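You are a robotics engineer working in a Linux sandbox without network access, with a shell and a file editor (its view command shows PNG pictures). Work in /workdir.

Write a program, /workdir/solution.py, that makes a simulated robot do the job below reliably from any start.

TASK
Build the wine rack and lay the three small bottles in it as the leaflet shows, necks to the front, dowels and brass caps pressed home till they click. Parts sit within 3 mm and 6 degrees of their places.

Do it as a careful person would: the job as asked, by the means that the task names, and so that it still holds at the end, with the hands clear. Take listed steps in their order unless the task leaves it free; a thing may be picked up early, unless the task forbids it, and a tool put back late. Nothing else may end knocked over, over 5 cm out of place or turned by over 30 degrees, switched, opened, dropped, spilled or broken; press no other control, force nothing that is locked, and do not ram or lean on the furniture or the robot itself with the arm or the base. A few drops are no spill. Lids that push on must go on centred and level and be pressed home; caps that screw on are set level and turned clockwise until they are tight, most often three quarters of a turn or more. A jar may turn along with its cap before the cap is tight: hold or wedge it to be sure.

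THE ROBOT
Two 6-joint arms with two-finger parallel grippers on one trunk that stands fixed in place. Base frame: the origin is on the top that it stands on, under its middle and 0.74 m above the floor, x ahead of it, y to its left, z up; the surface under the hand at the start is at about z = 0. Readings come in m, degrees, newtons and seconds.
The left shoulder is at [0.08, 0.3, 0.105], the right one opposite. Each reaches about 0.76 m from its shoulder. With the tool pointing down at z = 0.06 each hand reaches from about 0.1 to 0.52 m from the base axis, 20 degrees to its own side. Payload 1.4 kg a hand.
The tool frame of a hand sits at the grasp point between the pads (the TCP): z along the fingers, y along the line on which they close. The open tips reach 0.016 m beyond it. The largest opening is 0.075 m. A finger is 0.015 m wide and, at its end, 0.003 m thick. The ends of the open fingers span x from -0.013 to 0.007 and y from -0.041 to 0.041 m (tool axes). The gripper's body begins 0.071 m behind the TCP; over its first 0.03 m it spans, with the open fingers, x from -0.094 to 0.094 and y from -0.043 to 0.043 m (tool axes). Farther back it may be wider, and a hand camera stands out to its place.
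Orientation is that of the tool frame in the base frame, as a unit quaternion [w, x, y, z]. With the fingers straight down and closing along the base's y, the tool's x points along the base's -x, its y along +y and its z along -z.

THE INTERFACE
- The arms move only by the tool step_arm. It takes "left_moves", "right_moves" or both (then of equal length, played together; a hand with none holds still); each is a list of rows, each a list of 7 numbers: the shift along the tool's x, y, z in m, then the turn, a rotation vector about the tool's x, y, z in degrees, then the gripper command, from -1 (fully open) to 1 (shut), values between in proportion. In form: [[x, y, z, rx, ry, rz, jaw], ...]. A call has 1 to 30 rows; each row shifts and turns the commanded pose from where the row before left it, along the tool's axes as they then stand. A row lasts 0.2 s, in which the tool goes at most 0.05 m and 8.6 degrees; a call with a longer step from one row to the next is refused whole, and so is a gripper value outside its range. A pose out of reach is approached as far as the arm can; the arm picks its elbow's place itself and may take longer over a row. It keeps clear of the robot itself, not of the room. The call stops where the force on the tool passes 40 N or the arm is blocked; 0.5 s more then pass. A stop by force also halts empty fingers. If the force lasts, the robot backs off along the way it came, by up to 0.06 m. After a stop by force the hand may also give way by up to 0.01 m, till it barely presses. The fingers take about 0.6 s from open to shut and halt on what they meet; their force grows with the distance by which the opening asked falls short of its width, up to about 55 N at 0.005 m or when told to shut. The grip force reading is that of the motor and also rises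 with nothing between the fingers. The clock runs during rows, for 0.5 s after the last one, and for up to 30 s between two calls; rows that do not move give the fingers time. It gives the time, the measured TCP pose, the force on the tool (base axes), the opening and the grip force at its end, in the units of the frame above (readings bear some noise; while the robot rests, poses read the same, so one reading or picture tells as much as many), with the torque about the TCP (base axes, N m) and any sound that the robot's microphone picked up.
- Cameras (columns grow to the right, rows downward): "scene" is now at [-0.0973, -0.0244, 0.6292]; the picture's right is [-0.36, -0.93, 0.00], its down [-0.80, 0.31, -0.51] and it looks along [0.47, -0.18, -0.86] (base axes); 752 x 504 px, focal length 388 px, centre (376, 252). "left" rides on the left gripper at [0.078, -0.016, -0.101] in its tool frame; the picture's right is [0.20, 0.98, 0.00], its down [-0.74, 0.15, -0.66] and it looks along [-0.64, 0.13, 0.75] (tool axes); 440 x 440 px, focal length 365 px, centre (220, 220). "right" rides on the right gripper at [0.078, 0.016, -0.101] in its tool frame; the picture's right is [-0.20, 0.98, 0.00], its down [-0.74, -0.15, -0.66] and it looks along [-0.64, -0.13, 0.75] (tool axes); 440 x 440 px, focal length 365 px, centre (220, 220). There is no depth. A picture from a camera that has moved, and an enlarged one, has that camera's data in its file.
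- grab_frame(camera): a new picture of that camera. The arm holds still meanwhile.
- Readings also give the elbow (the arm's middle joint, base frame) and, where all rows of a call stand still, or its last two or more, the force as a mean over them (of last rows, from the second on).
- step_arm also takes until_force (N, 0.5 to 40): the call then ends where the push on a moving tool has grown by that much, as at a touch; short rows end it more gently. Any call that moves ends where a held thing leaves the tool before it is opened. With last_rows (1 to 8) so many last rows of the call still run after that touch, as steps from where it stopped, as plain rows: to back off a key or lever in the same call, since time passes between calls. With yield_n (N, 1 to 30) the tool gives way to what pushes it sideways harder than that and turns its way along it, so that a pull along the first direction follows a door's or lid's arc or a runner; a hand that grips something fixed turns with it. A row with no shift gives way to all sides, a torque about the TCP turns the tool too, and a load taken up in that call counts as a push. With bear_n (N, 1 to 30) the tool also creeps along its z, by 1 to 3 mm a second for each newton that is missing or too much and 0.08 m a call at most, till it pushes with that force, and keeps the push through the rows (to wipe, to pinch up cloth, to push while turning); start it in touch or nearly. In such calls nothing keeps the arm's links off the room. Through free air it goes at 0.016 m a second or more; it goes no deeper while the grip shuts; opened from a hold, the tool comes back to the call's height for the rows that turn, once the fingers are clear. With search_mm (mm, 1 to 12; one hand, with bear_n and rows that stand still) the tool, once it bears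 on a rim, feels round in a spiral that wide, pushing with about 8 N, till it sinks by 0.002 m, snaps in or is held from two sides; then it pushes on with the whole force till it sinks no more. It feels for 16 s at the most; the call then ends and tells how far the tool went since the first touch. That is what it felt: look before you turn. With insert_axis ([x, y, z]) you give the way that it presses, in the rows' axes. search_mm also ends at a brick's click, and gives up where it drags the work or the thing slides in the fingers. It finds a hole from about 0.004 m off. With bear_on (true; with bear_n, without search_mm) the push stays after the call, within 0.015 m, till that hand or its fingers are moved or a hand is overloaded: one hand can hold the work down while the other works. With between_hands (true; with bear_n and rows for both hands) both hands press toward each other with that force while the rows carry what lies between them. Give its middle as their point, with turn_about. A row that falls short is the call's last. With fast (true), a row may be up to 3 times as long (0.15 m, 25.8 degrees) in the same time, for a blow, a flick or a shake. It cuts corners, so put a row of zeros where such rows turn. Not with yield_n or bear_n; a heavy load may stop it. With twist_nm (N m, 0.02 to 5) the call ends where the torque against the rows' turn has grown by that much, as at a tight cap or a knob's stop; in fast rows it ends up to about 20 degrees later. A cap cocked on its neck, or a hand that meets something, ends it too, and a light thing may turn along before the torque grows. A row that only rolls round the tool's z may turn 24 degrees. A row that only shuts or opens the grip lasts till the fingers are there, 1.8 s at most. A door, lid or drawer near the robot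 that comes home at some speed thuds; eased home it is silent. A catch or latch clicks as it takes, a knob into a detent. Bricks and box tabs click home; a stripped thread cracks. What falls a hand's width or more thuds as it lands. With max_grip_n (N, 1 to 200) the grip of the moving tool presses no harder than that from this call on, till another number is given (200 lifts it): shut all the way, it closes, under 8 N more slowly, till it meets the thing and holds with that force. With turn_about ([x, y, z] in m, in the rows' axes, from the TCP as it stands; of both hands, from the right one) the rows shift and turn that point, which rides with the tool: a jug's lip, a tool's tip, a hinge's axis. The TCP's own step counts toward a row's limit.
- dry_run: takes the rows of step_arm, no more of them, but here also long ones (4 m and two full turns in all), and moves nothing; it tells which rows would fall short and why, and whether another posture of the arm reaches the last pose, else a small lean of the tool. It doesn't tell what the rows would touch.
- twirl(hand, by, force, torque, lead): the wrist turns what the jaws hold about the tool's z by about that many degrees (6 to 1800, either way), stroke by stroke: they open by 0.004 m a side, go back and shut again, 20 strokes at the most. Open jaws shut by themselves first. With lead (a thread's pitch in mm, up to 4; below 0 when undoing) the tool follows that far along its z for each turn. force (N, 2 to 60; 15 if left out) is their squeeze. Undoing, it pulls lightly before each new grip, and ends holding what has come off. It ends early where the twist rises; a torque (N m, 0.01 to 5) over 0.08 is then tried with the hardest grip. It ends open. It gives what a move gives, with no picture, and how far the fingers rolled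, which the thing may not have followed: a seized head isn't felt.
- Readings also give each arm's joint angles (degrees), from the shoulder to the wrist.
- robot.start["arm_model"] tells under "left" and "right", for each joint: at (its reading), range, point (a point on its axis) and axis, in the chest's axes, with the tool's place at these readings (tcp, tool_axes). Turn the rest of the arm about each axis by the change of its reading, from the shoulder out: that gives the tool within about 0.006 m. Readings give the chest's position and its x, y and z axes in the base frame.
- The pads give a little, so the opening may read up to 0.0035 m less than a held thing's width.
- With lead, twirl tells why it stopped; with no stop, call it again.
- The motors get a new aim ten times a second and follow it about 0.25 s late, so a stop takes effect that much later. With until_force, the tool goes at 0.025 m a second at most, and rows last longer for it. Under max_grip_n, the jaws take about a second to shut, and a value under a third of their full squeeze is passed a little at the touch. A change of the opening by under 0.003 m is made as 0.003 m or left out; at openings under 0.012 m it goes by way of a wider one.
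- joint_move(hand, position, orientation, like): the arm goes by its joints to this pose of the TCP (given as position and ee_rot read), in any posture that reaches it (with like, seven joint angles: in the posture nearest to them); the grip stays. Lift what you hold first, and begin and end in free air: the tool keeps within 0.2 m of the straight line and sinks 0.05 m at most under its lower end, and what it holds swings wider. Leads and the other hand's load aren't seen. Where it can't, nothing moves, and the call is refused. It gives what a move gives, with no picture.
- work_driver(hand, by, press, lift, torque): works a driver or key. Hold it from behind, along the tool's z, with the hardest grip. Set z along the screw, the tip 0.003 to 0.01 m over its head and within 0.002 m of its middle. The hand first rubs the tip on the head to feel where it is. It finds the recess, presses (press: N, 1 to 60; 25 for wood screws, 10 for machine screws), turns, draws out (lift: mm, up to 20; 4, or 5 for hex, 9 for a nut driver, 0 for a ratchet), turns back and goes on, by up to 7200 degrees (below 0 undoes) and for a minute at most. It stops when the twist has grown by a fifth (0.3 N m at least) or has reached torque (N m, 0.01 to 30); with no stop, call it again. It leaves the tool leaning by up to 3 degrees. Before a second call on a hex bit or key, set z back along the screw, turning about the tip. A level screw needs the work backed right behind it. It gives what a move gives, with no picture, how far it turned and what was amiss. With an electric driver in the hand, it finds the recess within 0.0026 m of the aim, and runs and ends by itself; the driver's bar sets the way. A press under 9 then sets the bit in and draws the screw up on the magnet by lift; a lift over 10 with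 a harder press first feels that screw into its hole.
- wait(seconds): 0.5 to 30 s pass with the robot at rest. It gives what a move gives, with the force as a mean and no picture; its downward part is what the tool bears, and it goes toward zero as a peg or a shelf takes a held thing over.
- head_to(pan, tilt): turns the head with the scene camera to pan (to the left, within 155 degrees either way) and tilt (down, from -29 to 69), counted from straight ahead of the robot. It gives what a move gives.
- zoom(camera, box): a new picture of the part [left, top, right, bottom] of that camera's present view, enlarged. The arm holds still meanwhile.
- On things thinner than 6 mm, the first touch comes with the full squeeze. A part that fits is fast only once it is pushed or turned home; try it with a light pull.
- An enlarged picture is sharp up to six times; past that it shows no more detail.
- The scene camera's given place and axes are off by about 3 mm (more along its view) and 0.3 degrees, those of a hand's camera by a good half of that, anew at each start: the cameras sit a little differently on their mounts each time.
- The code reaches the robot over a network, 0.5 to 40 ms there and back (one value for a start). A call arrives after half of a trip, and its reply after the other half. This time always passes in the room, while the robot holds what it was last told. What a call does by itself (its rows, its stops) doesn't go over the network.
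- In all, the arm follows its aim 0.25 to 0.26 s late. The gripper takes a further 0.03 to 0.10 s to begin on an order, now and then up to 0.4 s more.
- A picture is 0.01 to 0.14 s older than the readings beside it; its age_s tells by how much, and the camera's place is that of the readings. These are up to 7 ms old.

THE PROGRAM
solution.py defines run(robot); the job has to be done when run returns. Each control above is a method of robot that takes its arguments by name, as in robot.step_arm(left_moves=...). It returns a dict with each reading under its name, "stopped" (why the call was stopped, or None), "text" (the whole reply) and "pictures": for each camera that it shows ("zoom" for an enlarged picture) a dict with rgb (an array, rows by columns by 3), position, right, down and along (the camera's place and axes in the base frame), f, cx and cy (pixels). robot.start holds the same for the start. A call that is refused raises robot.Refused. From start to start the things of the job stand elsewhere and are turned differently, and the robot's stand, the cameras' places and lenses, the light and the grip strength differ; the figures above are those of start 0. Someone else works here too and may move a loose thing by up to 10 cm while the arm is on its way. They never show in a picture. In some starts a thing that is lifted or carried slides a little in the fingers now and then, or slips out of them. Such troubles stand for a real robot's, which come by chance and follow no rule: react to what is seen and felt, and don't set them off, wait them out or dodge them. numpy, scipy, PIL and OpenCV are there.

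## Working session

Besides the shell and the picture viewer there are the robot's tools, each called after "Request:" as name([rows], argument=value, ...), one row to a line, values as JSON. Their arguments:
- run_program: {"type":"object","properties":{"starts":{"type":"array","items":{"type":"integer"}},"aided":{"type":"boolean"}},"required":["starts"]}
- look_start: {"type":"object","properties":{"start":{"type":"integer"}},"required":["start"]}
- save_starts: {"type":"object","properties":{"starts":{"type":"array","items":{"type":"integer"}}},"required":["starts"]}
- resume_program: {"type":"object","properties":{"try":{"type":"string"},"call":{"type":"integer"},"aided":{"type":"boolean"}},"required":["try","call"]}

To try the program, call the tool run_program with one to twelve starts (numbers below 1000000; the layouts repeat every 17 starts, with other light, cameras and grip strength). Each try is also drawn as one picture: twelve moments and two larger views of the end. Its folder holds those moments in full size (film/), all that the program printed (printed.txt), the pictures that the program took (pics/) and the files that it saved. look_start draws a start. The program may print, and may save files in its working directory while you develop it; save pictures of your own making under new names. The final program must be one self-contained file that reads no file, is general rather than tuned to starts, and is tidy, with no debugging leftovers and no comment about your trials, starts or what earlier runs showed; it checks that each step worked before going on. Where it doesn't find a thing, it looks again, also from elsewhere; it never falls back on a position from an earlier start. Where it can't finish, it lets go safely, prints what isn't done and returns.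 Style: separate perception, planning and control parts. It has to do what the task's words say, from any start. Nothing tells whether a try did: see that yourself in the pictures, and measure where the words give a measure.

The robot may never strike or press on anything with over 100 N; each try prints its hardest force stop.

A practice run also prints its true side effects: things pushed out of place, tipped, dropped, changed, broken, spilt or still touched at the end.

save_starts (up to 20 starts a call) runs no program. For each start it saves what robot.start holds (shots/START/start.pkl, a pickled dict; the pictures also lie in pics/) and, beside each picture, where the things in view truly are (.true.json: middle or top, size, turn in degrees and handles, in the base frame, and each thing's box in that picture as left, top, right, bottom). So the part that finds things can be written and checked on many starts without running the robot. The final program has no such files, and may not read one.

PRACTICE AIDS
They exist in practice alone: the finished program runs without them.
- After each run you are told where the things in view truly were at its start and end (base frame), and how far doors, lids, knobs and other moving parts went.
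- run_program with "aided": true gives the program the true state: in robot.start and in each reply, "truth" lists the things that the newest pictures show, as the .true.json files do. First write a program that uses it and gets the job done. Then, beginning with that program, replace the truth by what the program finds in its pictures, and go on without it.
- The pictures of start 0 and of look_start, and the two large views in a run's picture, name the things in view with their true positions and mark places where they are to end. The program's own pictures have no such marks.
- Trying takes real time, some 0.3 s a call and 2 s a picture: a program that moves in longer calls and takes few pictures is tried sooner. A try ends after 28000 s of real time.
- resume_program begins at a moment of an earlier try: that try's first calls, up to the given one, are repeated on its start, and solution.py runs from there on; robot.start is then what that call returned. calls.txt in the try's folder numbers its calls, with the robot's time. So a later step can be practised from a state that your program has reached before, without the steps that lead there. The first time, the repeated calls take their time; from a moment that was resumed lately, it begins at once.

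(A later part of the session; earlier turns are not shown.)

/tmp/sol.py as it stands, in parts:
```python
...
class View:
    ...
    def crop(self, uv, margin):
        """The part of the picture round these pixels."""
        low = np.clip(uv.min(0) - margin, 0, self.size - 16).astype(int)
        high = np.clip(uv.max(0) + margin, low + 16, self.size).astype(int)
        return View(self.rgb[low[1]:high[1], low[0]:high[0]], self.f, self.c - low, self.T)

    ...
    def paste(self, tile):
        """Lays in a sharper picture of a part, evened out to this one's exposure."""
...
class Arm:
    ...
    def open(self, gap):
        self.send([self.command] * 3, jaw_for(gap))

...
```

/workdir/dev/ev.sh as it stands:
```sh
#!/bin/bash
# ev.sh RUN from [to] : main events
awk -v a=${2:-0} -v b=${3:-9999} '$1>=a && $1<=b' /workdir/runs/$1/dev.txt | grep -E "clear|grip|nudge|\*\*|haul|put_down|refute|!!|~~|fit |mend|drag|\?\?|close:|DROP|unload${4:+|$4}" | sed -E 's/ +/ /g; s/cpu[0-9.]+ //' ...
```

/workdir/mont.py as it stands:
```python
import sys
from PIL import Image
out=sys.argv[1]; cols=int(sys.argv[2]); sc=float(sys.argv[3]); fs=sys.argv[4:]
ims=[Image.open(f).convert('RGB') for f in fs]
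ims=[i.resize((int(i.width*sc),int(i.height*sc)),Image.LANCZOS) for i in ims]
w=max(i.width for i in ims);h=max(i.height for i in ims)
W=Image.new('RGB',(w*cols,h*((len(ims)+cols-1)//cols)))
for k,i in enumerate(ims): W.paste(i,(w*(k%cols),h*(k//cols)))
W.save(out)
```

Request:
run_program(starts=[573,590,574,562,563,564,565,566,567,568,569,570])

```text
start 573: the program ran to its end; ended at 847 s after 623 calls; force stops 0; side effects: none; picture: runs/035_start573/film.png
truly, at the start (base frame, m): limestone plinth middle [0.279, -0.15, 0.008], turned -27.0 degrees; rack post middle [0.213, 0.218, 0.051], turned -90.0 degrees; rack post middle [0.195, 0.139, 0.051], turned -104.0 degrees; rack post middle [0.213, 0.094, 0.051], turned -90.0 degrees; rack post middle [0.213, 0.032, 0.051], turned -90.0 degrees; two bottle back rail middle [0.263, 0.125, 0.019], turned -90.0 degrees; two bottle neck rail middle [0.311, 0.125, 0.025], turned -90.0 degrees; one bottle back rail middle [0.359, 0.125, 0.019], turned -90.0 degrees; one bottle neck rail middle [0.409, 0.188, 0.025], turned 92.0 degrees; small merlot bottle middle [0.307, -0.421, 0.043], turned -88.0 degrees; small rose bottle middle [0.31, -0.501, 0.043], turned -88.0 degrees; small chardonnay bottle middle [0.305, -0.341, 0.043], turned -88.0 degrees; beech dowel middle [0.162, 0.218, 0.035], turned -90.0 degrees; beech dowel middle [0.09, 0.148, 0.006], turned 168.0 degrees; beech dowel middle [0.162, 0.094, 0.035], turned -90.0 degrees; brass post cap middle [0.137, -0.446, 0.02], turned 133.0 degrees
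truly, at the end (base frame, m): limestone plinth middle [0.236, -0.149, 0.008], turned 91.0 degrees; rack post middle [0.178, -0.244, 0.078], turned 179.0 degrees; rack post middle [0.299, -0.243, 0.078], turned -134.0 degrees; rack post middle [0.174, -0.055, 0.078], turned -120.0 degrees; rack post middle [0.294, -0.053, 0.078], turned -105.0 degrees; two bottle back rail middle [0.296, -0.148, 0.026], turned -89.0 degrees; two bottle neck rail middle [0.177, -0.15, 0.032], turned -89.0 degrees; one bottle back rail middle [0.296, -0.148, 0.096], turned -89.0 degrees; one bottle neck rail middle [0.176, -0.15, 0.102], turned 91.0 degrees; small merlot bottle middle [0.236, -0.149, 0.12], turned -89.0 degrees; small rose bottle middle [0.236, -0.112, 0.05], turned -89.0 degrees; small chardonnay bottle middle [0.238, -0.186, 0.05], turned -89.0 degrees; brass post cap middle [0.294, -0.053, 0.117], turned 1.0 degrees; brass post cap middle [0.174, -0.055, 0.117], turned 111.0 degrees; brass post cap middle [0.299, -0.243, 0.117], turned -106.0 degrees; brass post cap middle [0.178, -0.244, 0.117], turned -13.0 degrees
The rack is built and the three bottles lie in it.
done 19 troubles 0 t 847.3 cpu 97 MB 561

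start 590: the program ran to its end; ended at 889 s after 643 calls; force stops 0; side effects: none; picture: runs/035_start590/film.png
truly, at the start (base frame, m): limestone plinth middle [0.279, -0.15, 0.008], turned -27.0 degrees; rack post middle [0.213, 0.218, 0.051], turned -90.0 degrees; rack post middle [0.195, 0.139, 0.051], turned -104.0 degrees; rack post middle [0.213, 0.094, 0.051], turned -90.0 degrees; rack post middle [0.213, 0.032, 0.051], turned -90.0 degrees; two bottle back rail middle [0.263, 0.125, 0.019], turned -90.0 degrees; two bottle neck rail middle [0.311, 0.125, 0.025], turned -90.0 degrees; one bottle back rail middle [0.359, 0.125, 0.019], turned -90.0 degrees; one bottle neck rail middle [0.409, 0.188, 0.025], turned 92.0 degrees; small merlot bottle middle [0.307, -0.421, 0.043], turned -88.0 degrees; small rose bottle middle [0.31, -0.501, 0.043], turned -88.0 degrees; small chardonnay bottle middle [0.305, -0.341, 0.043], turned -88.0 degrees; beech dowel middle [0.162, 0.218, 0.035], turned -90.0 degrees; beech dowel middle [0.09, 0.148, 0.006], turned 168.0 degrees; beech dowel middle [0.162, 0.094, 0.035], turned -90.0 degrees; brass post cap middle [0.137, -0.446, 0.02], turned 133.0 degrees
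truly, at the end (base frame, m): limestone plinth middle [0.236, -0.149, 0.008], turned 90.0 degrees; rack post middle [0.176, -0.244, 0.078], turned 178.0 degrees; rack post middle [0.297, -0.243, 0.078], turned -179.0 degrees; rack post middle [0.175, -0.054, 0.078], turned -119.0 degrees; rack post middle [0.294, -0.053, 0.078], turned -107.0 degrees; two bottle back rail middle [0.296, -0.148, 0.026], turned -89.0 degrees; two bottle neck rail middle [0.176, -0.148, 0.032], turned -90.0 degrees; one bottle back rail middle [0.295, -0.148, 0.096], turned -89.0 degrees; one bottle neck rail middle [0.176, -0.149, 0.102], turned 90.0 degrees; small merlot bottle middle [0.236, -0.148, 0.12], turned -90.0 degrees; small rose bottle middle [0.236, -0.111, 0.05], turned -90.0 degrees; small chardonnay bottle middle [0.236, -0.185, 0.05], turned -90.0 degrees; brass post cap middle [0.294, -0.053, 0.117], turned 17.0 degrees; brass post cap middle [0.175, -0.054, 0.117], turned 111.0 degrees; brass post cap middle [0.297, -0.243, 0.117], turned -107.0 degrees; brass post cap middle [0.176, -0.244, 0.117], turned 32.0 degrees
The rack is built and the three bottles lie in it.
done 19 troubles 0 t 889.0 cpu 97 MB 533

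start 574: the program ran to its end; ended at 1025 s after 749 calls; force stops 0; side effects: none; picture: runs/035_start574/film.png
truly, at the start (base frame, m): limestone plinth middle [0.295, -0.149, 0.008], turned 163.0 degrees; rack post middle [0.263, 0.218, 0.051], turned -90.0 degrees; rack post middle [0.263, 0.156, 0.051], turned -90.0 degrees; rack post middle [0.25, 0.098, 0.051], turned 153.0 degrees; rack post middle [0.255, 0.002, 0.051], turned 43.0 degrees; two bottle back rail middle [0.313, 0.125, 0.019], turned -90.0 degrees; two bottle neck rail middle [0.361, 0.125, 0.025], turned -90.0 degrees; one bottle back rail middle [0.409, 0.125, 0.019], turned -90.0 degrees; one bottle neck rail middle [0.457, 0.125, 0.025], turned -90.0 degrees; small merlot bottle middle [0.375, -0.425, 0.043], turned -90.0 degrees; small chardonnay bottle middle [0.375, -0.345, 0.043], turned -90.0 degrees; beech dowel middle [0.232, 0.232, 0.015], turned 5.0 degrees; brass post cap middle [0.204, -0.336, 0.02], turned -71.0 degrees; beech dowel middle [0.212, 0.156, 0.035], turned -90.0 degrees; beech dowel middle [0.212, 0.094, 0.035], turned -90.0 degrees; beech dowel middle [0.212, 0.032, 0.035], turned -90.0 degrees
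truly, at the end (base frame, m): limestone plinth middle [0.299, -0.148, 0.008], turned -91.0 degrees; rack post middle [0.238, -0.243, 0.078], turned 165.0 degrees; rack post middle [0.359, -0.243, 0.078], turned -150.0 degrees; rack post middle [0.36, -0.053, 0.078], turned 140.0 degrees; rack post middle [0.24, -0.053, 0.078], turned 44.0 degrees; two bottle back rail middle [0.359, -0.149, 0.026], turned -90.0 degrees; two bottle neck rail middle [0.239, -0.147, 0.032], turned -91.0 degrees; one bottle back rail middle [0.36, -0.148, 0.096], turned -90.0 degrees; one bottle neck rail middle [0.239, -0.147, 0.102], turned -90.0 degrees; small merlot bottle middle [0.298, -0.148, 0.12], turned -91.0 degrees; small rose bottle middle [0.301, -0.111, 0.05], turned -91.0 degrees; small chardonnay bottle middle [0.299, -0.185, 0.05], turned -91.0 degrees; brass post cap middle [0.36, -0.053, 0.117], turned 35.0 degrees; brass post cap middle [0.24, -0.053, 0.117], turned 30.0 degrees; brass post cap middle [0.359, -0.243, 0.117], turned -30.0 degrees; brass post cap middle [0.238, -0.243, 0.117], turned 31.0 degrees
Trouble: the fingers did not get down to the dowel.
The rack is built and the three bottles lie in it.
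done 19 troubles 1 t 1025.3 cpu 134 MB 632

start 562: the program ran to its end; ended at 893 s after 691 calls; force stops 0; side effects: none; picture: runs/035_start562/film.png
truly, at the start (base frame, m): limestone plinth middle [0.355, -0.158, 0.008], turned -170.0 degrees; rack post middle [0.263, 0.218, 0.051], turned -90.0 degrees; rack post middle [0.248, 0.165, 0.051], turned 100.0 degrees; rack post middle [0.252, 0.113, 0.051], turned 44.0 degrees; rack post middle [0.188, -0.043, 0.042], turned 64.0 degrees; two bottle back rail middle [0.313, 0.125, 0.019], turned -90.0 degrees; two bottle neck rail middle [0.366, 0.114, 0.025], turned -91.0 degrees; one bottle back rail middle [0.409, 0.125, 0.019], turned -90.0 degrees; one bottle neck rail middle [0.474, 0.233, 0.025], turned 97.0 degrees; small merlot bottle middle [0.375, -0.425, 0.043], turned -90.0 degrees; small chardonnay bottle middle [0.375, -0.345, 0.043], turned -90.0 degrees; beech dowel middle [0.212, 0.218, 0.035], turned -90.0 degrees; brass post cap middle [0.223, -0.332, 0.02], turned -90.0 degrees; beech dowel middle [0.212, 0.156, 0.035], turned -90.0 degrees; beech dowel middle [0.212, 0.094, 0.035], turned -90.0 degrees; beech dowel middle [0.194, 0.011, 0.015], turned 22.0 degrees
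truly, at the end (base frame, m): limestone plinth middle [0.295, -0.151, 0.008], turned -90.0 degrees; rack post middle [0.234, -0.245, 0.078], turned 179.0 degrees; rack post middle [0.357, -0.246, 0.078], turned -5.0 degrees; rack post middle [0.236, -0.055, 0.078], turned 44.0 degrees; rack post middle [0.354, -0.057, 0.078], turned 49.0 degrees; two bottle back rail middle [0.356, -0.151, 0.026], turned -90.0 degrees; two bottle neck rail middle [0.235, -0.151, 0.032], turned -91.0 degrees; one bottle back rail middle [0.356, -0.152, 0.096], turned -89.0 degrees; one bottle neck rail middle [0.235, -0.15, 0.102], turned 89.0 degrees; small merlot bottle middle [0.295, -0.151, 0.12], turned -91.0 degrees; small rose bottle middle [0.296, -0.114, 0.05], turned -90.0 degrees; small chardonnay bottle middle [0.295, -0.188, 0.05], turned -90.0 degrees; brass post cap middle [0.354, -0.057, 0.117], turned 0.0 degrees; brass post cap middle [0.236, -0.055, 0.117], turned 30.0 degrees; brass post cap middle [0.357, -0.246, 0.117], turned -29.0 degrees; brass post cap middle [0.234, -0.245, 0.117], turned 46.0 degrees
The rack is built and the three bottles lie in it.
done 19 troubles 0 t 893.1 cpu 100 MB 550

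start 563: the program ran to its end; ended at 862 s after 650 calls; force stops 0; side effects: none; picture: runs/035_start563/film.png
truly, at the start (base frame, m): limestone plinth middle [0.31, -0.161, 0.008], turned 158.0 degrees; rack post middle [0.263, 0.218, 0.051], turned -90.0 degrees; rack post middle [0.263, 0.156, 0.051], turned -90.0 degrees; rack post middle [0.263, 0.094, 0.051], turned -90.0 degrees; rack post middle [0.265, -0.047, 0.025], turned -10.0 degrees; two bottle back rail middle [0.313, 0.125, 0.019], turned -90.0 degrees; two bottle neck rail middle [0.361, 0.125, 0.025], turned -90.0 degrees; one bottle back rail middle [0.409, 0.125, 0.019], turned -90.0 degrees; one bottle neck rail middle [0.457, 0.125, 0.025], turned -90.0 degrees; small merlot bottle middle [0.375, -0.425, 0.043], turned -90.0 degrees; small chardonnay bottle middle [0.375, -0.345, 0.043], turned -90.0 degrees; beech dowel middle [0.212, 0.218, 0.035], turned -90.0 degrees; brass post cap middle [0.223, -0.332, 0.02], turned -90.0 degrees; beech dowel middle [0.212, 0.156, 0.035], turned -90.0 degrees; beech dowel middle [0.212, 0.094, 0.035], turned -90.0 degrees; beech dowel middle [0.193, -0.035, 0.006], turned 67.0 degrees
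truly, at the end (base frame, m): limestone plinth middle [0.294, -0.149, 0.008], turned -91.0 degrees; rack post middle [0.233, -0.243, 0.078], turned 179.0 degrees; rack post middle [0.353, -0.246, 0.078], turned -150.0 degrees; rack post middle [0.354, -0.056, 0.078], turned -105.0 degrees; rack post middle [0.235, -0.053, 0.078], turned -176.0 degrees; two bottle back rail middle [0.354, -0.15, 0.026], turned -91.0 degrees; two bottle neck rail middle [0.234, -0.149, 0.032], turned -91.0 degrees; one bottle back rail middle [0.353, -0.15, 0.096], turned -90.0 degrees; one bottle neck rail middle [0.234, -0.148, 0.102], turned -91.0 degrees; small merlot bottle middle [0.294, -0.149, 0.12], turned -91.0 degrees; small rose bottle middle [0.294, -0.112, 0.05], turned -91.0 degrees; small chardonnay bottle middle [0.295, -0.186, 0.05], turned -91.0 degrees; brass post cap middle [0.354, -0.056, 0.117], turned -14.0 degrees; brass post cap middle [0.235, -0.053, 0.117], turned 15.0 degrees; brass post cap middle [0.353, -0.246, 0.117], turned -137.0 degrees; brass post cap middle [0.233, -0.243, 0.117], turned 30.0 degrees
The rack is built and the three bottles lie in it.
done 19 troubles 0 t 862.2 cpu 91 MB 447

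start 564: the program ran to its end; ended at 822 s after 608 calls; force stops 0; side effects: none; picture: runs/035_start564/film.png
truly, at the start (base frame, m): limestone plinth middle [0.311, -0.185, 0.008], turned -177.0 degrees; rack post middle [0.263, 0.218, 0.051], turned -90.0 degrees; rack post middle [0.262, 0.175, 0.051], turned -124.0 degrees; rack post middle [0.263, 0.094, 0.051], turned -90.0 degrees; rack post middle [0.399, -0.053, 0.042], turned -104.0 degrees; two bottle back rail middle [0.318, 0.218, 0.019], turned 93.0 degrees; two bottle neck rail middle [0.361, 0.125, 0.025], turned -90.0 degrees; one bottle back rail middle [0.409, 0.125, 0.019], turned -90.0 degrees; one bottle neck rail middle [0.463, 0.139, 0.025], turned -96.0 degrees; small merlot bottle middle [0.368, -0.432, 0.043], turned -93.0 degrees; small chardonnay bottle middle [0.373, -0.352, 0.043], turned -93.0 degrees; beech dowel middle [0.212, 0.218, 0.035], turned -90.0 degrees; brass post cap middle [0.222, -0.33, 0.02], turned -93.0 degrees; beech dowel middle [0.212, 0.156, 0.035], turned -90.0 degrees; beech dowel middle [0.212, 0.094, 0.035], turned -90.0 degrees; beech dowel middle [0.212, 0.032, 0.035], turned -90.0 degrees
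truly, at the end (base frame, m): limestone plinth middle [0.292, -0.152, 0.008], turned -92.0 degrees; rack post middle [0.228, -0.244, 0.078], turned 180.0 degrees; rack post middle [0.35, -0.249, 0.078], turned 145.0 degrees; rack post middle [0.354, -0.059, 0.078], turned -105.0 degrees; rack post middle [0.235, -0.054, 0.078], turned -58.0 degrees; two bottle back rail middle [0.352, -0.155, 0.026], turned 88.0 degrees; two bottle neck rail middle [0.232, -0.15, 0.032], turned -92.0 degrees; one bottle back rail middle [0.352, -0.154, 0.096], turned -91.0 degrees; one bottle neck rail middle [0.232, -0.149, 0.102], turned -92.0 degrees; small merlot bottle middle [0.292, -0.152, 0.12], turned -93.0 degrees; small rose bottle middle [0.294, -0.115, 0.05], turned -92.0 degrees; small chardonnay bottle middle [0.292, -0.189, 0.05], turned -92.0 degrees; brass post cap middle [0.354, -0.059, 0.117], turned -3.0 degrees; brass post cap middle [0.235, -0.054, 0.117], turned 12.0 degrees; brass post cap middle [0.35, -0.249, 0.117], turned -33.0 degrees; brass post cap middle [0.228, -0.244, 0.117], turned -48.0 degrees
The rack is built and the three bottles lie in it.
done 19 troubles 0 t 822.3 cpu 86 MB 550

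start 565: the program ran to its end; ended at 767 s after 568 calls; force stops 0; side effects: none; picture: runs/035_start565/film.png
truly, at the start (base frame, m): limestone plinth middle [0.296, -0.207, 0.008], turned -86.0 degrees; rack post middle [0.257, 0.147, 0.051], turned -87.0 degrees; rack post middle [0.255, 0.089, 0.051], turned 19.0 degrees; rack post middle [0.176, 0.173, 0.042], turned 20.0 degrees; rack post middle [0.241, -0.09, 0.026], turned 70.0 degrees; two bottle back rail middle [0.313, 0.075, 0.019], turned -90.0 degrees; two bottle neck rail middle [0.361, 0.075, 0.025], turned -90.0 degrees; one bottle back rail middle [0.409, 0.075, 0.019], turned -90.0 degrees; one bottle neck rail middle [0.457, 0.075, 0.025], turned -90.0 degrees; small merlot bottle middle [0.375, -0.471, 0.043], turned -89.0 degrees; small rose bottle middle [0.376, -0.551, 0.043], turned -89.0 degrees; small chardonnay bottle middle [0.373, -0.391, 0.043], turned -89.0 degrees; beech dowel middle [0.212, 0.168, 0.035], turned -90.0 degrees; beech dowel middle [0.212, 0.106, 0.035], turned -90.0 degrees; beech dowel middle [0.212, 0.044, 0.035], turned -90.0 degrees; brass post cap middle [0.223, -0.505, 0.02], turned -89.0 degrees
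truly, at the end (base frame, m): limestone plinth middle [0.297, -0.207, 0.008], turned -86.0 degrees; rack post middle [0.23, -0.117, 0.078], turned -118.0 degrees; rack post middle [0.363, -0.297, 0.078], turned -71.0 degrees; rack post middle [0.244, -0.307, 0.078], turned -86.0 degrees; rack post middle [0.35, -0.108, 0.078], turned -79.0 degrees; two bottle back rail middle [0.356, -0.203, 0.026], turned -86.0 degrees; two bottle neck rail middle [0.237, -0.212, 0.032], turned -86.0 degrees; one bottle back rail middle [0.356, -0.202, 0.096], turned -86.0 degrees; one bottle neck rail middle [0.237, -0.212, 0.102], turned -86.0 degrees; small merlot bottle middle [0.295, -0.207, 0.12], turned -86.0 degrees; small rose bottle middle [0.294, -0.171, 0.05], turned -85.0 degrees; small chardonnay bottle middle [0.299, -0.244, 0.05], turned -85.0 degrees; brass post cap middle [0.35, -0.108, 0.117], turned 165.0 degrees; brass post cap middle [0.363, -0.297, 0.117], turned -44.0 degrees; brass post cap middle [0.23, -0.117, 0.117], turned 17.0 degrees; brass post cap middle [0.244, -0.307, 0.117], turned -75.0 degrees
The rack is built and the three bottles lie in it.
done 19 troubles 0 t 767.5 cpu 80 MB 497

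start 566: the program ran to its end; ended at 1127 s after 784 calls; force stops 0; side effects: none; picture: runs/035_start566/film.png
truly, at the start (base frame, m): limestone plinth middle [0.246, -0.099, 0.008], turned -89.0 degrees; rack post middle [0.125, 0.199, 0.042], turned 65.0 degrees; rack post middle [0.187, 0.275, 0.051], turned 9.0 degrees; rack post middle [0.213, 0.144, 0.051], turned -90.0 degrees; rack post middle [0.39, -0.002, 0.042], turned -124.0 degrees; two bottle back rail middle [0.263, 0.175, 0.019], turned -90.0 degrees; two bottle neck rail middle [0.311, 0.175, 0.025], turned -90.0 degrees; one bottle back rail middle [0.359, 0.175, 0.019], turned -90.0 degrees; one bottle neck rail middle [0.446, 0.259, 0.022], turned 77.0 degrees; small merlot bottle middle [0.32, -0.375, 0.043], turned -91.0 degrees; small rose bottle middle [0.319, -0.455, 0.043], turned -91.0 degrees; small chardonnay bottle middle [0.321, -0.295, 0.043], turned -91.0 degrees; beech dowel middle [0.13, 0.234, 0.006], turned 179.0 degrees; brass post cap middle [0.169, -0.28, 0.02], turned -91.0 degrees; beech dowel middle [0.162, 0.206, 0.035], turned -90.0 degrees; beech dowel middle [0.162, 0.144, 0.035], turned -90.0 degrees
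truly, at the end (base frame, m): limestone plinth middle [0.246, -0.099, 0.008], turned -89.0 degrees; rack post middle [0.308, -0.192, 0.078], turned 5.0 degrees; rack post middle [0.187, -0.194, 0.078], turned -82.0 degrees; rack post middle [0.184, -0.004, 0.078], turned -120.0 degrees; rack post middle [0.304, -0.002, 0.078], turned -124.0 degrees; two bottle back rail middle [0.305, -0.097, 0.026], turned -89.0 degrees; two bottle neck rail middle [0.185, -0.1, 0.032], turned -89.0 degrees; one bottle back rail middle [0.306, -0.097, 0.096], turned -89.0 degrees; one bottle neck rail middle [0.186, -0.099, 0.102], turned -89.0 degrees; small merlot bottle middle [0.246, -0.098, 0.12], turned -89.0 degrees; small rose bottle middle [0.244, -0.061, 0.05], turned -89.0 degrees; small chardonnay bottle middle [0.248, -0.135, 0.05], turned -89.0 degrees; brass post cap middle [0.304, -0.002, 0.117], turned 43.0 degrees; brass post cap middle [0.184, -0.004, 0.117], turned 104.0 degrees; brass post cap middle [0.308, -0.192, 0.117], turned 29.0 degrees; brass post cap middle [0.187, -0.194, 0.117], turned 74.0 degrees
Trouble: the cap is not where it was.
The rack is built and the three bottles lie in it.
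done 19 troubles 1 t 1127.3 cpu 156 MB 550

start 567: the program ran to its end; ended at 1327 s after 1072 calls; force stops 0; side effects: none; picture: runs/035_start567/film.png
truly, at the start (base frame, m): limestone plinth middle [0.199, -0.111, 0.008], turned 10.0 degrees; rack post middle [0.263, 0.218, 0.051], turned -90.0 degrees; rack post middle [0.257, 0.163, 0.051], turned -67.0 degrees; rack post middle [0.263, 0.094, 0.051], turned -90.0 degrees; rack post middle [0.263, 0.032, 0.051], turned -90.0 degrees; two bottle back rail middle [0.313, 0.125, 0.019], turned -90.0 degrees; two bottle neck rail middle [0.361, 0.125, 0.025], turned -90.0 degrees; one bottle back rail middle [0.409, 0.125, 0.019], turned -90.0 degrees; one bottle neck rail middle [0.457, 0.125, 0.025], turned -90.0 degrees; small merlot bottle middle [0.375, -0.425, 0.043], turned -90.0 degrees; small rose bottle middle [0.375, -0.505, 0.043], turned -90.0 degrees; small chardonnay bottle middle [0.375, -0.345, 0.043], turned -90.0 degrees; beech dowel middle [0.212, 0.218, 0.035], turned -90.0 degrees; brass post cap middle [0.223, -0.332, 0.02], turned -90.0 degrees; beech dowel middle [0.212, 0.156, 0.035], turned -90.0 degrees; beech dowel middle [0.212, 0.094, 0.035], turned -90.0 degrees
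truly, at the end (base frame, m): limestone plinth middle [0.295, -0.149, 0.008], turned 90.0 degrees; rack post middle [0.234, -0.244, 0.078], turned 177.0 degrees; rack post middle [0.356, -0.244, 0.078], turned -141.0 degrees; rack post middle [0.236, -0.055, 0.078], turned -90.0 degrees; rack post middle [0.354, -0.055, 0.078], turned -105.0 degrees; two bottle back rail middle [0.355, -0.149, 0.026], turned -90.0 degrees; two bottle neck rail middle [0.235, -0.149, 0.032], turned -91.0 degrees; one bottle back rail middle [0.355, -0.15, 0.096], turned -90.0 degrees; one bottle neck rail middle [0.235, -0.149, 0.102], turned -91.0 degrees; small merlot bottle middle [0.296, -0.15, 0.12], turned -90.0 degrees; small rose bottle middle [0.295, -0.112, 0.05], turned -90.0 degrees; small chardonnay bottle middle [0.295, -0.186, 0.05], turned -90.0 degrees; brass post cap middle [0.354, -0.055, 0.117], turned 0.0 degrees; brass post cap middle [0.236, -0.055, 0.117], turned 30.0 degrees; brass post cap middle [0.356, -0.244, 0.117], turned 44.0 degrees; brass post cap middle [0.234, -0.244, 0.117], turned 45.0 degrees
Trouble: the low back rail is not where it was.
Trouble: the low back rail is not where it was.
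Trouble: the plinth is not where it was.
Trouble: the low back rail does not go in.
Trouble: the low back rail does not go in.
Trouble: stopped in row 8 (right hand): the held thing left the tool; the commanded pose is now the measured one.
The rack is built and the three bottles lie in it.
done 19 troubles 6 t 1326.9 cpu 138 MB 691

start 568: the program ran to its end; ended at 855 s after 632 calls; force stops 0; side effects: none; picture: runs/035_start568/film.png
truly, at the start (base frame, m): limestone plinth middle [0.307, -0.161, 0.008], turned -91.0 degrees; rack post middle [0.263, 0.218, 0.051], turned -90.0 degrees; rack post middle [0.263, 0.156, 0.051], turned -90.0 degrees; rack post middle [0.175, 0.163, 0.042], turned 69.0 degrees; rack post middle [0.257, -0.04, 0.027], turned -179.0 degrees; two bottle back rail middle [0.313, 0.125, 0.019], turned -90.0 degrees; two bottle neck rail middle [0.361, 0.125, 0.025], turned -90.0 degrees; one bottle back rail middle [0.409, 0.125, 0.019], turned -90.0 degrees; one bottle neck rail middle [0.465, 0.188, 0.025], turned 87.0 degrees; small merlot bottle middle [0.375, -0.425, 0.043], turned -90.0 degrees; small chardonnay bottle middle [0.375, -0.345, 0.043], turned -90.0 degrees; beech dowel middle [0.212, 0.218, 0.035], turned -90.0 degrees; brass post cap middle [0.223, -0.332, 0.02], turned -90.0 degrees; beech dowel middle [0.212, 0.156, 0.035], turned -90.0 degrees; beech dowel middle [0.158, 0.099, 0.006], turned 2.0 degrees; beech dowel middle [0.212, 0.032, 0.035], turned -90.0 degrees
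truly, at the end (base frame, m): limestone plinth middle [0.307, -0.16, 0.008], turned -91.0 degrees; rack post middle [0.245, -0.255, 0.078], turned -165.0 degrees; rack post middle [0.365, -0.257, 0.078], turned -150.0 degrees; rack post middle [0.25, -0.064, 0.078], turned 39.0 degrees; rack post middle [0.37, -0.067, 0.078], turned 43.0 degrees; two bottle back rail middle [0.367, -0.162, 0.026], turned -92.0 degrees; two bottle neck rail middle [0.247, -0.159, 0.032], turned -91.0 degrees; one bottle back rail middle [0.368, -0.162, 0.096], turned -91.0 degrees; one bottle neck rail middle [0.247, -0.159, 0.102], turned 89.0 degrees; small merlot bottle middle [0.307, -0.161, 0.12], turned -91.0 degrees; small rose bottle middle [0.308, -0.124, 0.05], turned -91.0 degrees; small chardonnay bottle middle [0.307, -0.198, 0.05], turned -91.0 degrees; brass post cap middle [0.37, -0.067, 0.117], turned -14.0 degrees; brass post cap middle [0.365, -0.257, 0.117], turned -30.0 degrees; brass post cap middle [0.25, -0.064, 0.117], turned 1.0 degrees; brass post cap middle [0.245, -0.255, 0.117], turned -164.0 degrees
The rack is built and the three bottles lie in it.
done 19 troubles 0 t 855.1 cpu 95 MB 531

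start 569: the program ran to its end; ended at 887 s after 661 calls; force stops 0; side effects: none; picture: runs/035_start569/film.png
truly, at the start (base frame, m): limestone plinth middle [0.228, -0.125, 0.008], turned -174.0 degrees; rack post middle [0.264, 0.217, 0.051], turned -92.0 degrees; rack post middle [0.262, 0.155, 0.051], turned -92.0 degrees; rack post middle [0.248, 0.084, 0.051], turned -89.0 degrees; rack post middle [0.25, 0.004, 0.051], turned 80.0 degrees; two bottle back rail middle [0.31, 0.122, 0.019], turned -92.0 degrees; two bottle neck rail middle [0.358, 0.12, 0.025], turned -92.0 degrees; one bottle back rail middle [0.406, 0.118, 0.019], turned -92.0 degrees; one bottle neck rail middle [0.454, 0.116, 0.025], turned -92.0 degrees; small merlot bottle middle [0.367, -0.413, 0.043], turned -86.0 degrees; small chardonnay bottle middle [0.362, -0.334, 0.043], turned -86.0 degrees; beech dowel middle [0.213, 0.219, 0.035], turned -92.0 degrees; brass post cap middle [0.21, -0.33, 0.02], turned -86.0 degrees; beech dowel middle [0.211, 0.157, 0.035], turned -92.0 degrees; beech dowel middle [0.208, 0.095, 0.035], turned -92.0 degrees; beech dowel middle [0.235, 0.04, 0.015], turned -46.0 degrees
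truly, at the end (base frame, m): limestone plinth middle [0.29, -0.148, 0.008], turned -89.0 degrees; rack post middle [0.23, -0.243, 0.078], turned 176.0 degrees; rack post middle [0.352, -0.243, 0.078], turned -153.0 degrees; rack post middle [0.348, -0.052, 0.078], turned -105.0 degrees; rack post middle [0.23, -0.054, 0.078], turned 110.0 degrees; two bottle back rail middle [0.35, -0.147, 0.026], turned -89.0 degrees; two bottle neck rail middle [0.23, -0.149, 0.032], turned -90.0 degrees; one bottle back rail middle [0.35, -0.147, 0.096], turned -89.0 degrees; one bottle neck rail middle [0.23, -0.148, 0.102], turned -90.0 degrees; small merlot bottle middle [0.29, -0.148, 0.12], turned -90.0 degrees; small rose bottle middle [0.289, -0.111, 0.05], turned -89.0 degrees; small chardonnay bottle middle [0.291, -0.185, 0.05], turned -89.0 degrees; brass post cap middle [0.348, -0.052, 0.117], turned 4.0 degrees; brass post cap middle [0.23, -0.054, 0.117], turned 34.0 degrees; brass post cap middle [0.352, -0.243, 0.117], turned 49.0 degrees; brass post cap middle [0.23, -0.243, 0.117], turned -41.0 degrees
Trouble: the dowel is not where it was.
The rack is built and the three bottles lie in it.
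done 19 troubles 1 t 887.4 cpu 99 MB 534

start 570: the program ran to its end; ended at 779 s after 607 calls; force stops 0; side effects: none; picture: runs/035_start570/film.png
truly, at the start (base frame, m): limestone plinth middle [0.261, -0.209, 0.008], turned 13.0 degrees; rack post middle [0.258, 0.169, 0.051], turned -88.0 degrees; rack post middle [0.26, 0.107, 0.051], turned -88.0 degrees; rack post middle [0.253, 0.052, 0.051], turned 87.0 degrees; rack post middle [0.248, -0.004, 0.051], turned 106.0 degrees; two bottle back rail middle [0.311, 0.078, 0.019], turned -88.0 degrees; two bottle neck rail middle [0.359, 0.079, 0.025], turned -88.0 degrees; one bottle back rail middle [0.407, 0.08, 0.019], turned -88.0 degrees; one bottle neck rail middle [0.467, 0.142, 0.025], turned -98.0 degrees; small merlot bottle middle [0.369, -0.476, 0.043], turned -90.0 degrees; small rose bottle middle [0.369, -0.556, 0.043], turned -90.0 degrees; small chardonnay bottle middle [0.37, -0.396, 0.043], turned -90.0 degrees; beech dowel middle [0.207, 0.168, 0.035], turned -88.0 degrees; beech dowel middle [0.209, 0.106, 0.035], turned -88.0 degrees; beech dowel middle [0.211, 0.044, 0.035], turned -88.0 degrees; brass post cap middle [0.218, -0.507, 0.02], turned -90.0 degrees
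truly, at the end (base frame, m): limestone plinth middle [0.292, -0.198, 0.008], turned 91.0 degrees; rack post middle [0.235, -0.295, 0.078], turned -179.0 degrees; rack post middle [0.23, -0.104, 0.078], turned -106.0 degrees; rack post middle [0.356, -0.292, 0.078], turned -3.0 degrees; rack post middle [0.349, -0.102, 0.078], turned 75.0 degrees; two bottle back rail middle [0.352, -0.197, 0.026], turned -88.0 degrees; two bottle neck rail middle [0.232, -0.2, 0.032], turned -89.0 degrees; one bottle back rail middle [0.352, -0.197, 0.096], turned -88.0 degrees; one bottle neck rail middle [0.232, -0.199, 0.102], turned -88.0 degrees; small merlot bottle middle [0.292, -0.198, 0.12], turned -89.0 degrees; small rose bottle middle [0.292, -0.161, 0.05], turned -89.0 degrees; small chardonnay bottle middle [0.293, -0.235, 0.05], turned -89.0 degrees; brass post cap middle [0.349, -0.102, 0.117], turned 29.0 degrees; brass post cap middle [0.356, -0.292, 0.117], turned -45.0 degrees; brass post cap middle [0.23, -0.104, 0.117], turned 0.0 degrees; brass post cap middle [0.235, -0.295, 0.117], turned -61.0 degrees
The rack is built and the three bottles lie in it.
done 19 troubles 0 t 779.2 cpu 85 MB 457
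```

```bash
cd /workdir; cp -r src src_bak14; dev/ev.sh 035_start567 100 640 'survey:|inspect|land|true_up' | cut -c1-170 | head -150
```

```text
100 148s close: F [0. 1. 6.1] gap 10.6 tool [212.9 91.1 46.6]
102 150s fit right place(dowel -95 60)
110 160s land: F [-1.5 1.7 5.2] gap 10.6 dowel1 at [-95.1 59.7 12.8] ax [-1.5 0.3] 
114 166s !! heard: snap
118 170s grip dowel0[213 154 35] hold(right lean 14 x 0 z 37 slack 9 cost 0.8 head 74 roll 0)
124 181s close: F [ 3.6 11.9 1.3] gap 10.6 tool [212.7 152.9 46.5]
127 184s fit right place(dowel 95 -60)
139 196s land: F [ 0.7 -0.7 5.5] gap 10.6 dowel0 at [ 94.8 -61. 13.7] ax [-0.2 -0.3] 
143 202s !! heard: snap
147 206s grip dowel3[213 216 35] hold(left lean 14 x 0 z 37 slack 9 cost 0.6 head 0 roll 0)
158 223s close: F [-0.5 -0.7 2.1] gap 10.6 tool [214.4 217.6 46.9]
160 224s fit left place(dowel 95 60)
173 240s land: F [ 4.5 -15.6 4.1] gap 10.6 dowel3 at [95. 60. 12.9] ax [0.6 0.7] 
176 245s !! heard: snap
180 249s grip low_back[314 123 19] hold(right lean 10 x 0 z 19 slack 9 cost 3.3 head 90 roll 0)
193 270s close: F [ 3.7 9.1 -0.3] gap 23.4 tool [314.1 121.4 26.8]
196 274s fit right place(low back rail 0 60)
207 288s land: F [-0.3 0.1 5.7] gap 23.4 low_back at [-2. 59.6 49. ] ax [-0.6 -1. ] yaw 0.2 
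217 300s land: F [ 0.5 -1.2 4.3] gap 23.4 low_back at [-1.6 60.2 47.5] ax [-1. -1.3] yaw -0.1 
227 314s ?? flaw is not fully down low_back at [ 0. 60.3 31.7] ax [0.1 0.5] yaw -0.4 
227 314s mend place(low back rail 0 60) hold(right lean 10 x 0 z 19 slack 9 cost 0.2 head -13 roll 0)
227 314s grip low_back[ 274 -196 42] hold(right lean 10 x 0 z 19 slack 9 cost 0.2 head -13 roll 0)
233 321s close: F [-1.5 -1.2 3.4] gap 23.4 tool [ 274.2 -196. 49.6]
234 321s ~~ refit low_back fitted 0.37 [0. 0. 0.] [0. 0. 0.]
234 321s ~~ refit low_back fitted 0.37 [0. 0. 0.] [0. 0. 0.]
234 321s refute low_back[ 274 -196 42]
234 321s ** the low back rail is not where it was
239 329s ?? flaw is not fully down low_back at [-0. 60. 32.3] ax [0.3 0.5] yaw -0.5 
259 344s survey: lost [] 
259 344s mend place(low back rail 0 60) hold(right lean 10 x 0 z 19 slack 9 cost 0.1 head -11 roll 0)
259 344s grip low_back[ 275 -197 43] hold(right lean 10 x 0 z 19 slack 9 cost 0.1 head -11 roll 0)
266 354s close: F [ 3.6 -1.5 4.3] gap 23.8 tool [ 274.5 -196.4 49.4]
267 354s ~~ refit low_back fitted 0.79 [ 1.9 -0.4 1.4] [ 0.1 7. -0.3]
272 358s ~~ refit low_back fitted 0.22 [0. 0. 0.] [0. 0. 0.]
272 358s ~~ refit low_back fitted 0.22 [0. 0. 0.] [0. 0. 0.]
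272 358s refute low_back[ 276 -195 44]
272 358s ** the low back rail is not where it was
297 382s survey: lost [] 
297 382s drag place(low back rail 0 60) hold(right lean 0 x 0 z 18 slack 9 cost 0.1 head -11 roll 0) 
297 382s grip low_back[ 275 -196 44] hold(right lean 0 x 0 z 18 slack 9 cost 0.1 head -11 roll 0)
303 390s close: F [-0.4 -0.1 3.9] gap 23.4 tool [ 275.2 -195.8 53.9]
304 392s haul: miss [26. 25.8 -9.6] -4.5deg F [-11.8 -3.8 2.6] gap 23.4 low_back at [-16.2 100.4 44. ] ax [-4.9 -7.7] yaw 29.0 
306 394s ~~ refit plinth loose 0.03 [0. 0. 0.] [0. 0. 0.]
306 394s refute plinth[ 259 -187 8]
306 394s ** the plinth is not where it was
331 426s survey: lost [] 
331 426s inspect low_back[ 274 -241 22]
342 444s inspect: low_back[ 274 -240 22] 
342 444s grip low_back[ 274 -240 22] hold(right lean 0 x 0 z 18 slack 9 cost 1.4 head 13 roll 9)
348 451s close: F [-0.2 1.6 5.1] gap 23.8 tool [ 272.9 -241.8 30.5]
350 453s fit right place(low back rail 0 60)
353 456s ~~ refit low_back held 0.86 [-0.3 0. -1.5] [-0.1 0.6 0.2]
360 463s land: F [-2.2 -0.4 7.2] gap 23.4 low_back at [-3.9 60.7 50.7] ax [-0.2 0.2] yaw -0.0 
366 470s land: F [-1.8 -1.4 7.2] gap 23.4 low_back at [-1.4 62.1 50.6] ax [-0.4 -0.7] yaw 0.4 
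376 479s land: F [-4.1 0.5 6.2] gap 23.4 low_back at [-1.4 64.2 50.2] ax [-0.7 -0.5] yaw -0.2 
384 487s land: F [ 0.4 -1.4 9.2] gap 23.4 low_back at [-2.6 59.9 50.8] ax [-1.1 -1.2] yaw 0.3 
387 490s ~~ refit low_back held 0.92 [ 0.6 -0.2 -0.3] [-0. -1.8 0.1]
391 494s land: F [-3.4 1.5 7.3] gap 23.4 low_back at [-0.4 63.2 49.7] ax [ 0.3 -0.4] yaw 0.2 
401 505s land: F [ 2.2 1.4 10.2] gap 23.4 low_back at [-4.8 63. 50.8] ax [-0.8 -0.6] yaw -0.1 
410 513s land: F [-2.3 -2.4 5.8] gap 23.4 low_back at [-0.6 61.8 49.6] ax [-0.2 -0.9] yaw 0.0 
418 523s land: F [-0.6 2.4 7.8] gap 23.4 low_back at [-1.2 62.9 48.7] ax [-0.9 0.1] yaw 0.1 
421 527s ** the low back rail does not go in
423 530s put_down right 
426 535s ~~ refit low_back held 0.88 [-0. 0.9 -0.4] [ 0. -3. 0.1]
456 565s survey: lost [] 
456 565s grip low_back[150 1 10] hold(right lean 20 x 0 z 19 slack 9 cost 1.6 head 89 roll 0)
462 575s close: F [ 0.8 -3.6 4.3] gap 23.4 tool [149.4 1. 19.3]
464 576s fit right place(low back rail 0 60)
467 582s ~~ refit low_back held 0.65 [-0.4 0.1 -1.6] [ 0.1 -0.3 0. ]
476 590s land: F [-1.7 -2.4 6.6] gap 23.4 low_back at [-1.2 63.3 52.6] ax [-0.5 -1. ] yaw 0.3 
481 596s land: F [-3.1 0.6 9.7] gap 23.4 low_back at [-2.2 61.4 51.8] ax [-0.4 0.1] yaw 0.1 
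490 605s land: F [-3.3 -0.4 9.1] gap 23.4 low_back at [-2.5 63. 51.8] ax [-0.6 -0.2] yaw -0.1 
498 614s land: F [-4.1 -3.2 9.9] gap 23.4 low_back at [-0.2 63.5 51.6] ax [-0.8 -1.5] yaw -0.0 
508 623s land: F [-3.7 -0.9 8.9] gap 23.4 low_back at [-0.3 64.7 51.5] ax [-0.7 -0.6] yaw 0.2 
512 628s land: F [-2.7 -1.1 8.6] gap 23.4 low_back at [-3.5 62.7 51.7] ax [-0.8 -0.7] yaw -0.4 
521 637s land: F [-2.5 -0.8 9.9] gap 23.4 low_back at [-0.5 63.4 51.5] ax [-0.6 -1. ] yaw -0.1 
528 645s land: F [-3.5 -2.8 9.3] gap 23.4 low_back at [-1.8 64.4 51.5] ax [-0.5 -1.1] yaw -0.8 
529 646s ** the low back rail does not go in
531 648s put_down right 
559 678s survey: lost [] 
559 678s grip low_back[150 4 10] hold(right lean 29 x 0 z 19 slack 9 cost 2.4 head 90 roll 0)
565 688s close: F [-1.8 -0.9 5.1] gap 23.4 tool [149.8 3.5 20. ]
567 690s fit right place(low back rail 0 60)
576 701s land: F [-0.7 0.9 3.4] gap 23.4 low_back at [-1.2 60.4 46.6] ax [-1.3 -0.1] yaw 0.1 
583 710s drag place(low back rail 0 60) hold(right lean 0 x 0 z 18 slack 9 cost 0.1 head -12 roll 0) 
583 710s grip low_back[ 274 -196 27] hold(right lean 0 x 0 z 18 slack 9 cost 0.1 head -12 roll 0)
589 718s close: F [0.7 2.5 4.4] gap 23.4 tool [ 273.9 -195.3 34.2]
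590 720s haul: miss [ 0.4 2.1 -0.4] 0.0deg F [-6.8 0.8 -1. ] gap 23.8 low_back at [-36.5 69.9 17.2] ax [-0.5 -0.4] yaw 23.9 
593 724s haul: miss [ 1.1 -0.3 -0.3] 0.2deg F [-6. -4.5 -1.7] gap 23.8 low_back at [-22.7 52.7 17.9] ax [0.2 0. ] yaw 24.5 
596 728s haul: miss [ 0.4 0.5 -0.1] -0.2deg F [-6.3 -5.1 -2.5] gap 23.8 low_back at [-23.4 55.5 18.3] ax [0.1 0.5] yaw 25.1 
599 732s haul: miss [ 2. 0.5 -0. ] 0.3deg F [-8.2 -6.8 -1.7] gap 23.8 low_back at [-23.5 54.1 18.2] ax [0.2 0.9] yaw 24.8 
602 736s haul: miss [-1. -0.7 0. ] 0.1deg F [-4.9 -4.3 -1. ] gap 23.8 low_back at [-11.3 62.3 18.7] ax [0.2 0.8] yaw 10.0 
605 736s ~~ refit low_back fitted 0.77 [0. 0. 0.] [0. 0. 0.]
607 738s ~~ refit low_back fitted 0.78 [0. 0. 0.] [0. 0. 0.]
608 739s true_up: F [-4.1 -4.3 0.4] gap 23.8 low_back at [ 0.5 60.1 18.4] ax [0.2 0.3] yaw 0.3 
612 743s grip low_neck[362 123 25] hold(right lean 20 x 0 z 19 slack 9 cost 1.4 head 90 roll 0)
619 752s close: F [-4.9 -7.2 1.7] gap 23.4 tool [361. 124. 26.]
622 755s fit right place(low neck rail 0 -60)
625 760s ~~ refit low_neck held 0.69 [ 0. 0.8 -1. ] [-0.1 -0.1 -0.1]
634 768s land: F [-0.5 1.4 4.1] gap 23.4 low_neck at [ -0.5 -59.7 47.1] ax [-0.8 1.6] yaw -0.6 
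```

```bash
cd /workdir; awk '$1>=196 && $1<=310' runs/035_start567/dev.txt | sed -E 's/ +/ /g; s/cpu[0-9.]+ //' | cut -c1-200; ls runs/035_start567/v[23][0-9][0-9].jpg | xargs -n1 basename | tr '\n' ' '
```

```text
196 274s look right f364 n9 low_back 0.74 d[-0.8 -3.8 -0.8]
196 274s inhand [-1.7 -0.2 17.9] lean 8.9 roll -0.1 
196 274s fit right place(low back rail 0 60)
199 280s look right f364 n8 bottle_board 0.53|low_back 0.81 d[ 0.1 0.4 -1.5]
199 280s inhand [-1.7 -0.2 18.2] lean 8.9 roll 0.1 
199 280s thread right place(low back rail 0 60) 
201 282s look right f364 n8 bottle_board 0.51|low_back 0.84 d[-0.1 -0.2 -0.5]
201 282s inhand [-1.7 -0.2 18.3] lean 9.0 roll 0.3 
202 282s look scene f1535 n7 low_back 0.92 d[ 0.2 -0.4 0.4]
206 286s aim: off 1.1 F [5.2 0.7 0.8] gap 23.4 low_back at [-1.6 59.5 58.5] ax [0.5 0.3] yaw 0.0 
207 288s land: F [-0.3 0.1 5.7] gap 23.4 low_back at [-2. 59.6 49. ] ax [-0.6 -1. ] yaw 0.2 
208 290s push: 3 F [-0.3 -0.9 5.4] gap 23.4 low_back at [-1.6 59.8 48.7] ax [-0.7 -1.1] yaw 0.2 
209 291s push: 7 F [0.3 1. 6.6] gap 23.4 low_back at [ 0.2 60.2 45.7] ax [-1.5 -1.4] yaw 0.2 
216 298s aim: off 2.2 F [ 2.7 0.9 -2. ] gap 23.4 low_back at [-0.6 60.9 62.3] ax [ 0.6 -0. ] yaw -0.1 
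217 300s land: F [ 0.5 -1.2 4.3] gap 23.4 low_back at [-1.6 60.2 47.5] ax [-1. -1.3] yaw -0.1 
218 302s push: 3 F [-0.5 -0.9 3.8] gap 23.4 low_back at [-1.1 60.1 46. ] ax [-1.3 -1.4] yaw -0.1 
219 304s push: 7 F [1.3 0. 7.6] gap 23.4 low_back at [-0.1 60.9 44.1] ax [-1.7 -1.7] yaw -0.1 
221 307s push: 2 F [-2.9 -4.1 15.1] gap 23.4 low_back at [-2.5 59.3 30.8] ax [1.3 1.2] yaw -0.3 
222 309s push: 5 F [-6. -4.9 15.9] gap 23.4 low_back at [-2.3 59.4 30. ] ax [1.1 1. ] yaw -0.3 
223 310s push: 9 F [-4.5 -2.6 19.5] gap 23.4 low_back at [-1.7 59.9 28.3] ax [0.7 0.7] yaw -0.3 
223 310s seat: F [-4.5 -2.6 19.5] gap 23.4 low_back at [-1.7 59.9 28.3] ax [0.7 0.7] yaw -0.3 
227 314s look right f364 n9 bottle_board 0.58|low_back 0.41
227 314s fit: low_back at [ 0. 60.3 31.7] ax [0.1 0.5] yaw -0.4 plinth 
227 314s == advance 5 cpu 48 
227 314s ?? flaw is not fully down low_back at [ 0. 60.3 31.7] ax [0.1 0.5] yaw -0.4 
227 314s mend place(low back rail 0 60) hold(right lean 10 x 0 z 19 slack 9 cost 0.2 head -13 roll 0)
227 314s grip low_back[ 274 -196 42] hold(right lean 10 x 0 z 19 slack 9 cost 0.2 head -13 roll 0)
230 316s look right f364 n8 bottle_board 0.58|low_back 0.40
233 321s close: F [-1.5 -1.2 3.4] gap 23.4 tool [ 274.2 -196. 49.6]
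234 321s ~~ refit low_back fitted 0.37 [0. 0. 0.] [0. 0. 0.]
234 321s look right f364 n7 bottle_board 0.51|plinth 0.30|low_back 0.37|dowel1 0.04
234 321s ~~ refit low_back fitted 0.37 [0. 0. 0.] [0. 0. 0.]
234 321s refute low_back[ 274 -196 42]
234 321s inhand [ 0.3 -0. 17.7] lean 10.1 roll 0.0 
234 321s ** the low back rail is not where it was
237 326s free_hands
239 329s == advance 5 cpu 49 
239 329s ?? flaw is not fully down low_back at [-0. 60. 32.3] ax [0.3 0.5] yaw -0.5 
239 329s survey
257 338s look scene f1000 n22 low_back 0.55 d[ 0.8 -0.5 0.3]|dowel1 0.44
259 344s survey: lost [] 
259 344s mend place(low back rail 0 60) hold(right lean 10 x 0 z 19 slack 9 cost 0.1 head -11 roll 0)
259 344s grip low_back[ 275 -197 43] hold(right lean 10 x 0 z 19 slack 9 cost 0.1 head -11 roll 0)
263 349s look right f364 n10 bottle_board 0.56|low_back 0.42
266 354s close: F [ 3.6 -1.5 4.3] gap 23.8 tool [ 274.5 -196.4 49.4]
267 354s ~~ refit low_back fitted 0.79 [ 1.9 -0.4 1.4] [ 0.1 7. -0.3]
267 354s look right f364 n6 bottle_board 0.55|plinth 0.51
267 354s inhand [-4.1 -0.1 14.7] lean 16.8 roll -0.0 
272 358s ~~ refit low_back fitted 0.22 [0. 0. 0.] [0. 0. 0.]
272 358s look right f364 n8 bottle_board 0.44|plinth 0.25|low_back 0.22|dowel1 0.01
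272 358s ~~ refit low_back fitted 0.22 [0. 0. 0.] [0. 0. 0.]
272 358s refute low_back[ 276 -195 44]
272 358s inhand [-4.1 -0.1 14.7] lean 16.8 roll 0.0 
272 358s ** the low back rail is not where it was
275 363s free_hands
277 366s == advance 5 cpu 53 
277 366s survey
295 375s look scene f1000 n21 low_back 0.54 d[ 0.8 -0.3 0.4]
297 382s survey: lost [] 
297 382s drag place(low back rail 0 60) hold(right lean 0 x 0 z 18 slack 9 cost 0.1 head -11 roll 0) 
297 382s grip low_back[ 275 -196 44] hold(right lean 0 x 0 z 18 slack 9 cost 0.1 head -11 roll 0)
300 386s look right f364 n7 bottle_board 0.56|low_back 0.45
303 390s close: F [-0.4 -0.1 3.9] gap 23.4 tool [ 275.2 -195.8 53.9]
304 392s haul: miss [26. 25.8 -9.6] -4.5deg F [-11.8 -3.8 2.6] gap 23.4 low_back at [-16.2 100.4 44. ] ax [-4.9 -7.7] yaw 29.0 
306 394s look scene f1222 n11 plinth 0.03|low_back 0.24|dowel0 0.07|dowel2 0.01|dowel3 0.15
306 394s ~~ refit plinth loose 0.03 [0. 0. 0.] [0. 0. 0.]
306 394s refute plinth[ 259 -187 8]
306 394s ** the plinth is not where it was
309 398s free_hands
v201.jpg v202.jpg v227.jpg v230.jpg v234.jpg v257.jpg v263.jpg v267.jpg v272.jpg v295.jpg v300.jpg v306.jpg v330.jpg v335.jpg v341.jpg v342.jpg v345.jpg v350.jpg v353.jpg v355.jpg v356.jpg v369.jpg v370.jpg v387.jpg v388.jpg 
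```

```bash
cd /workdir; R=runs/035_start567; python mont.py pics/m1.png 3 1.0 $R/v201.jpg $R/v227.jpg $R/v234.jpg $R/v267.jpg $R/v272.jpg $R/v300.jpg; python -c "
from PIL import Image
a=Image.open('$R/v257.jpg'); print(a.size); b=Image.open('$R/v202.jpg'); print(b.size)
W=Image.new('RGB',(1500,700)); W.paste(a.crop((850,280,1300,700)).resize((750,700),Image.LANCZOS),(0,0)); W.paste(b.resize((750,int(750*b.height/b.width))),(750,0)); W.save('pics/m2.png')"
```

```text
(2294, 1234)
(752, 504)
```

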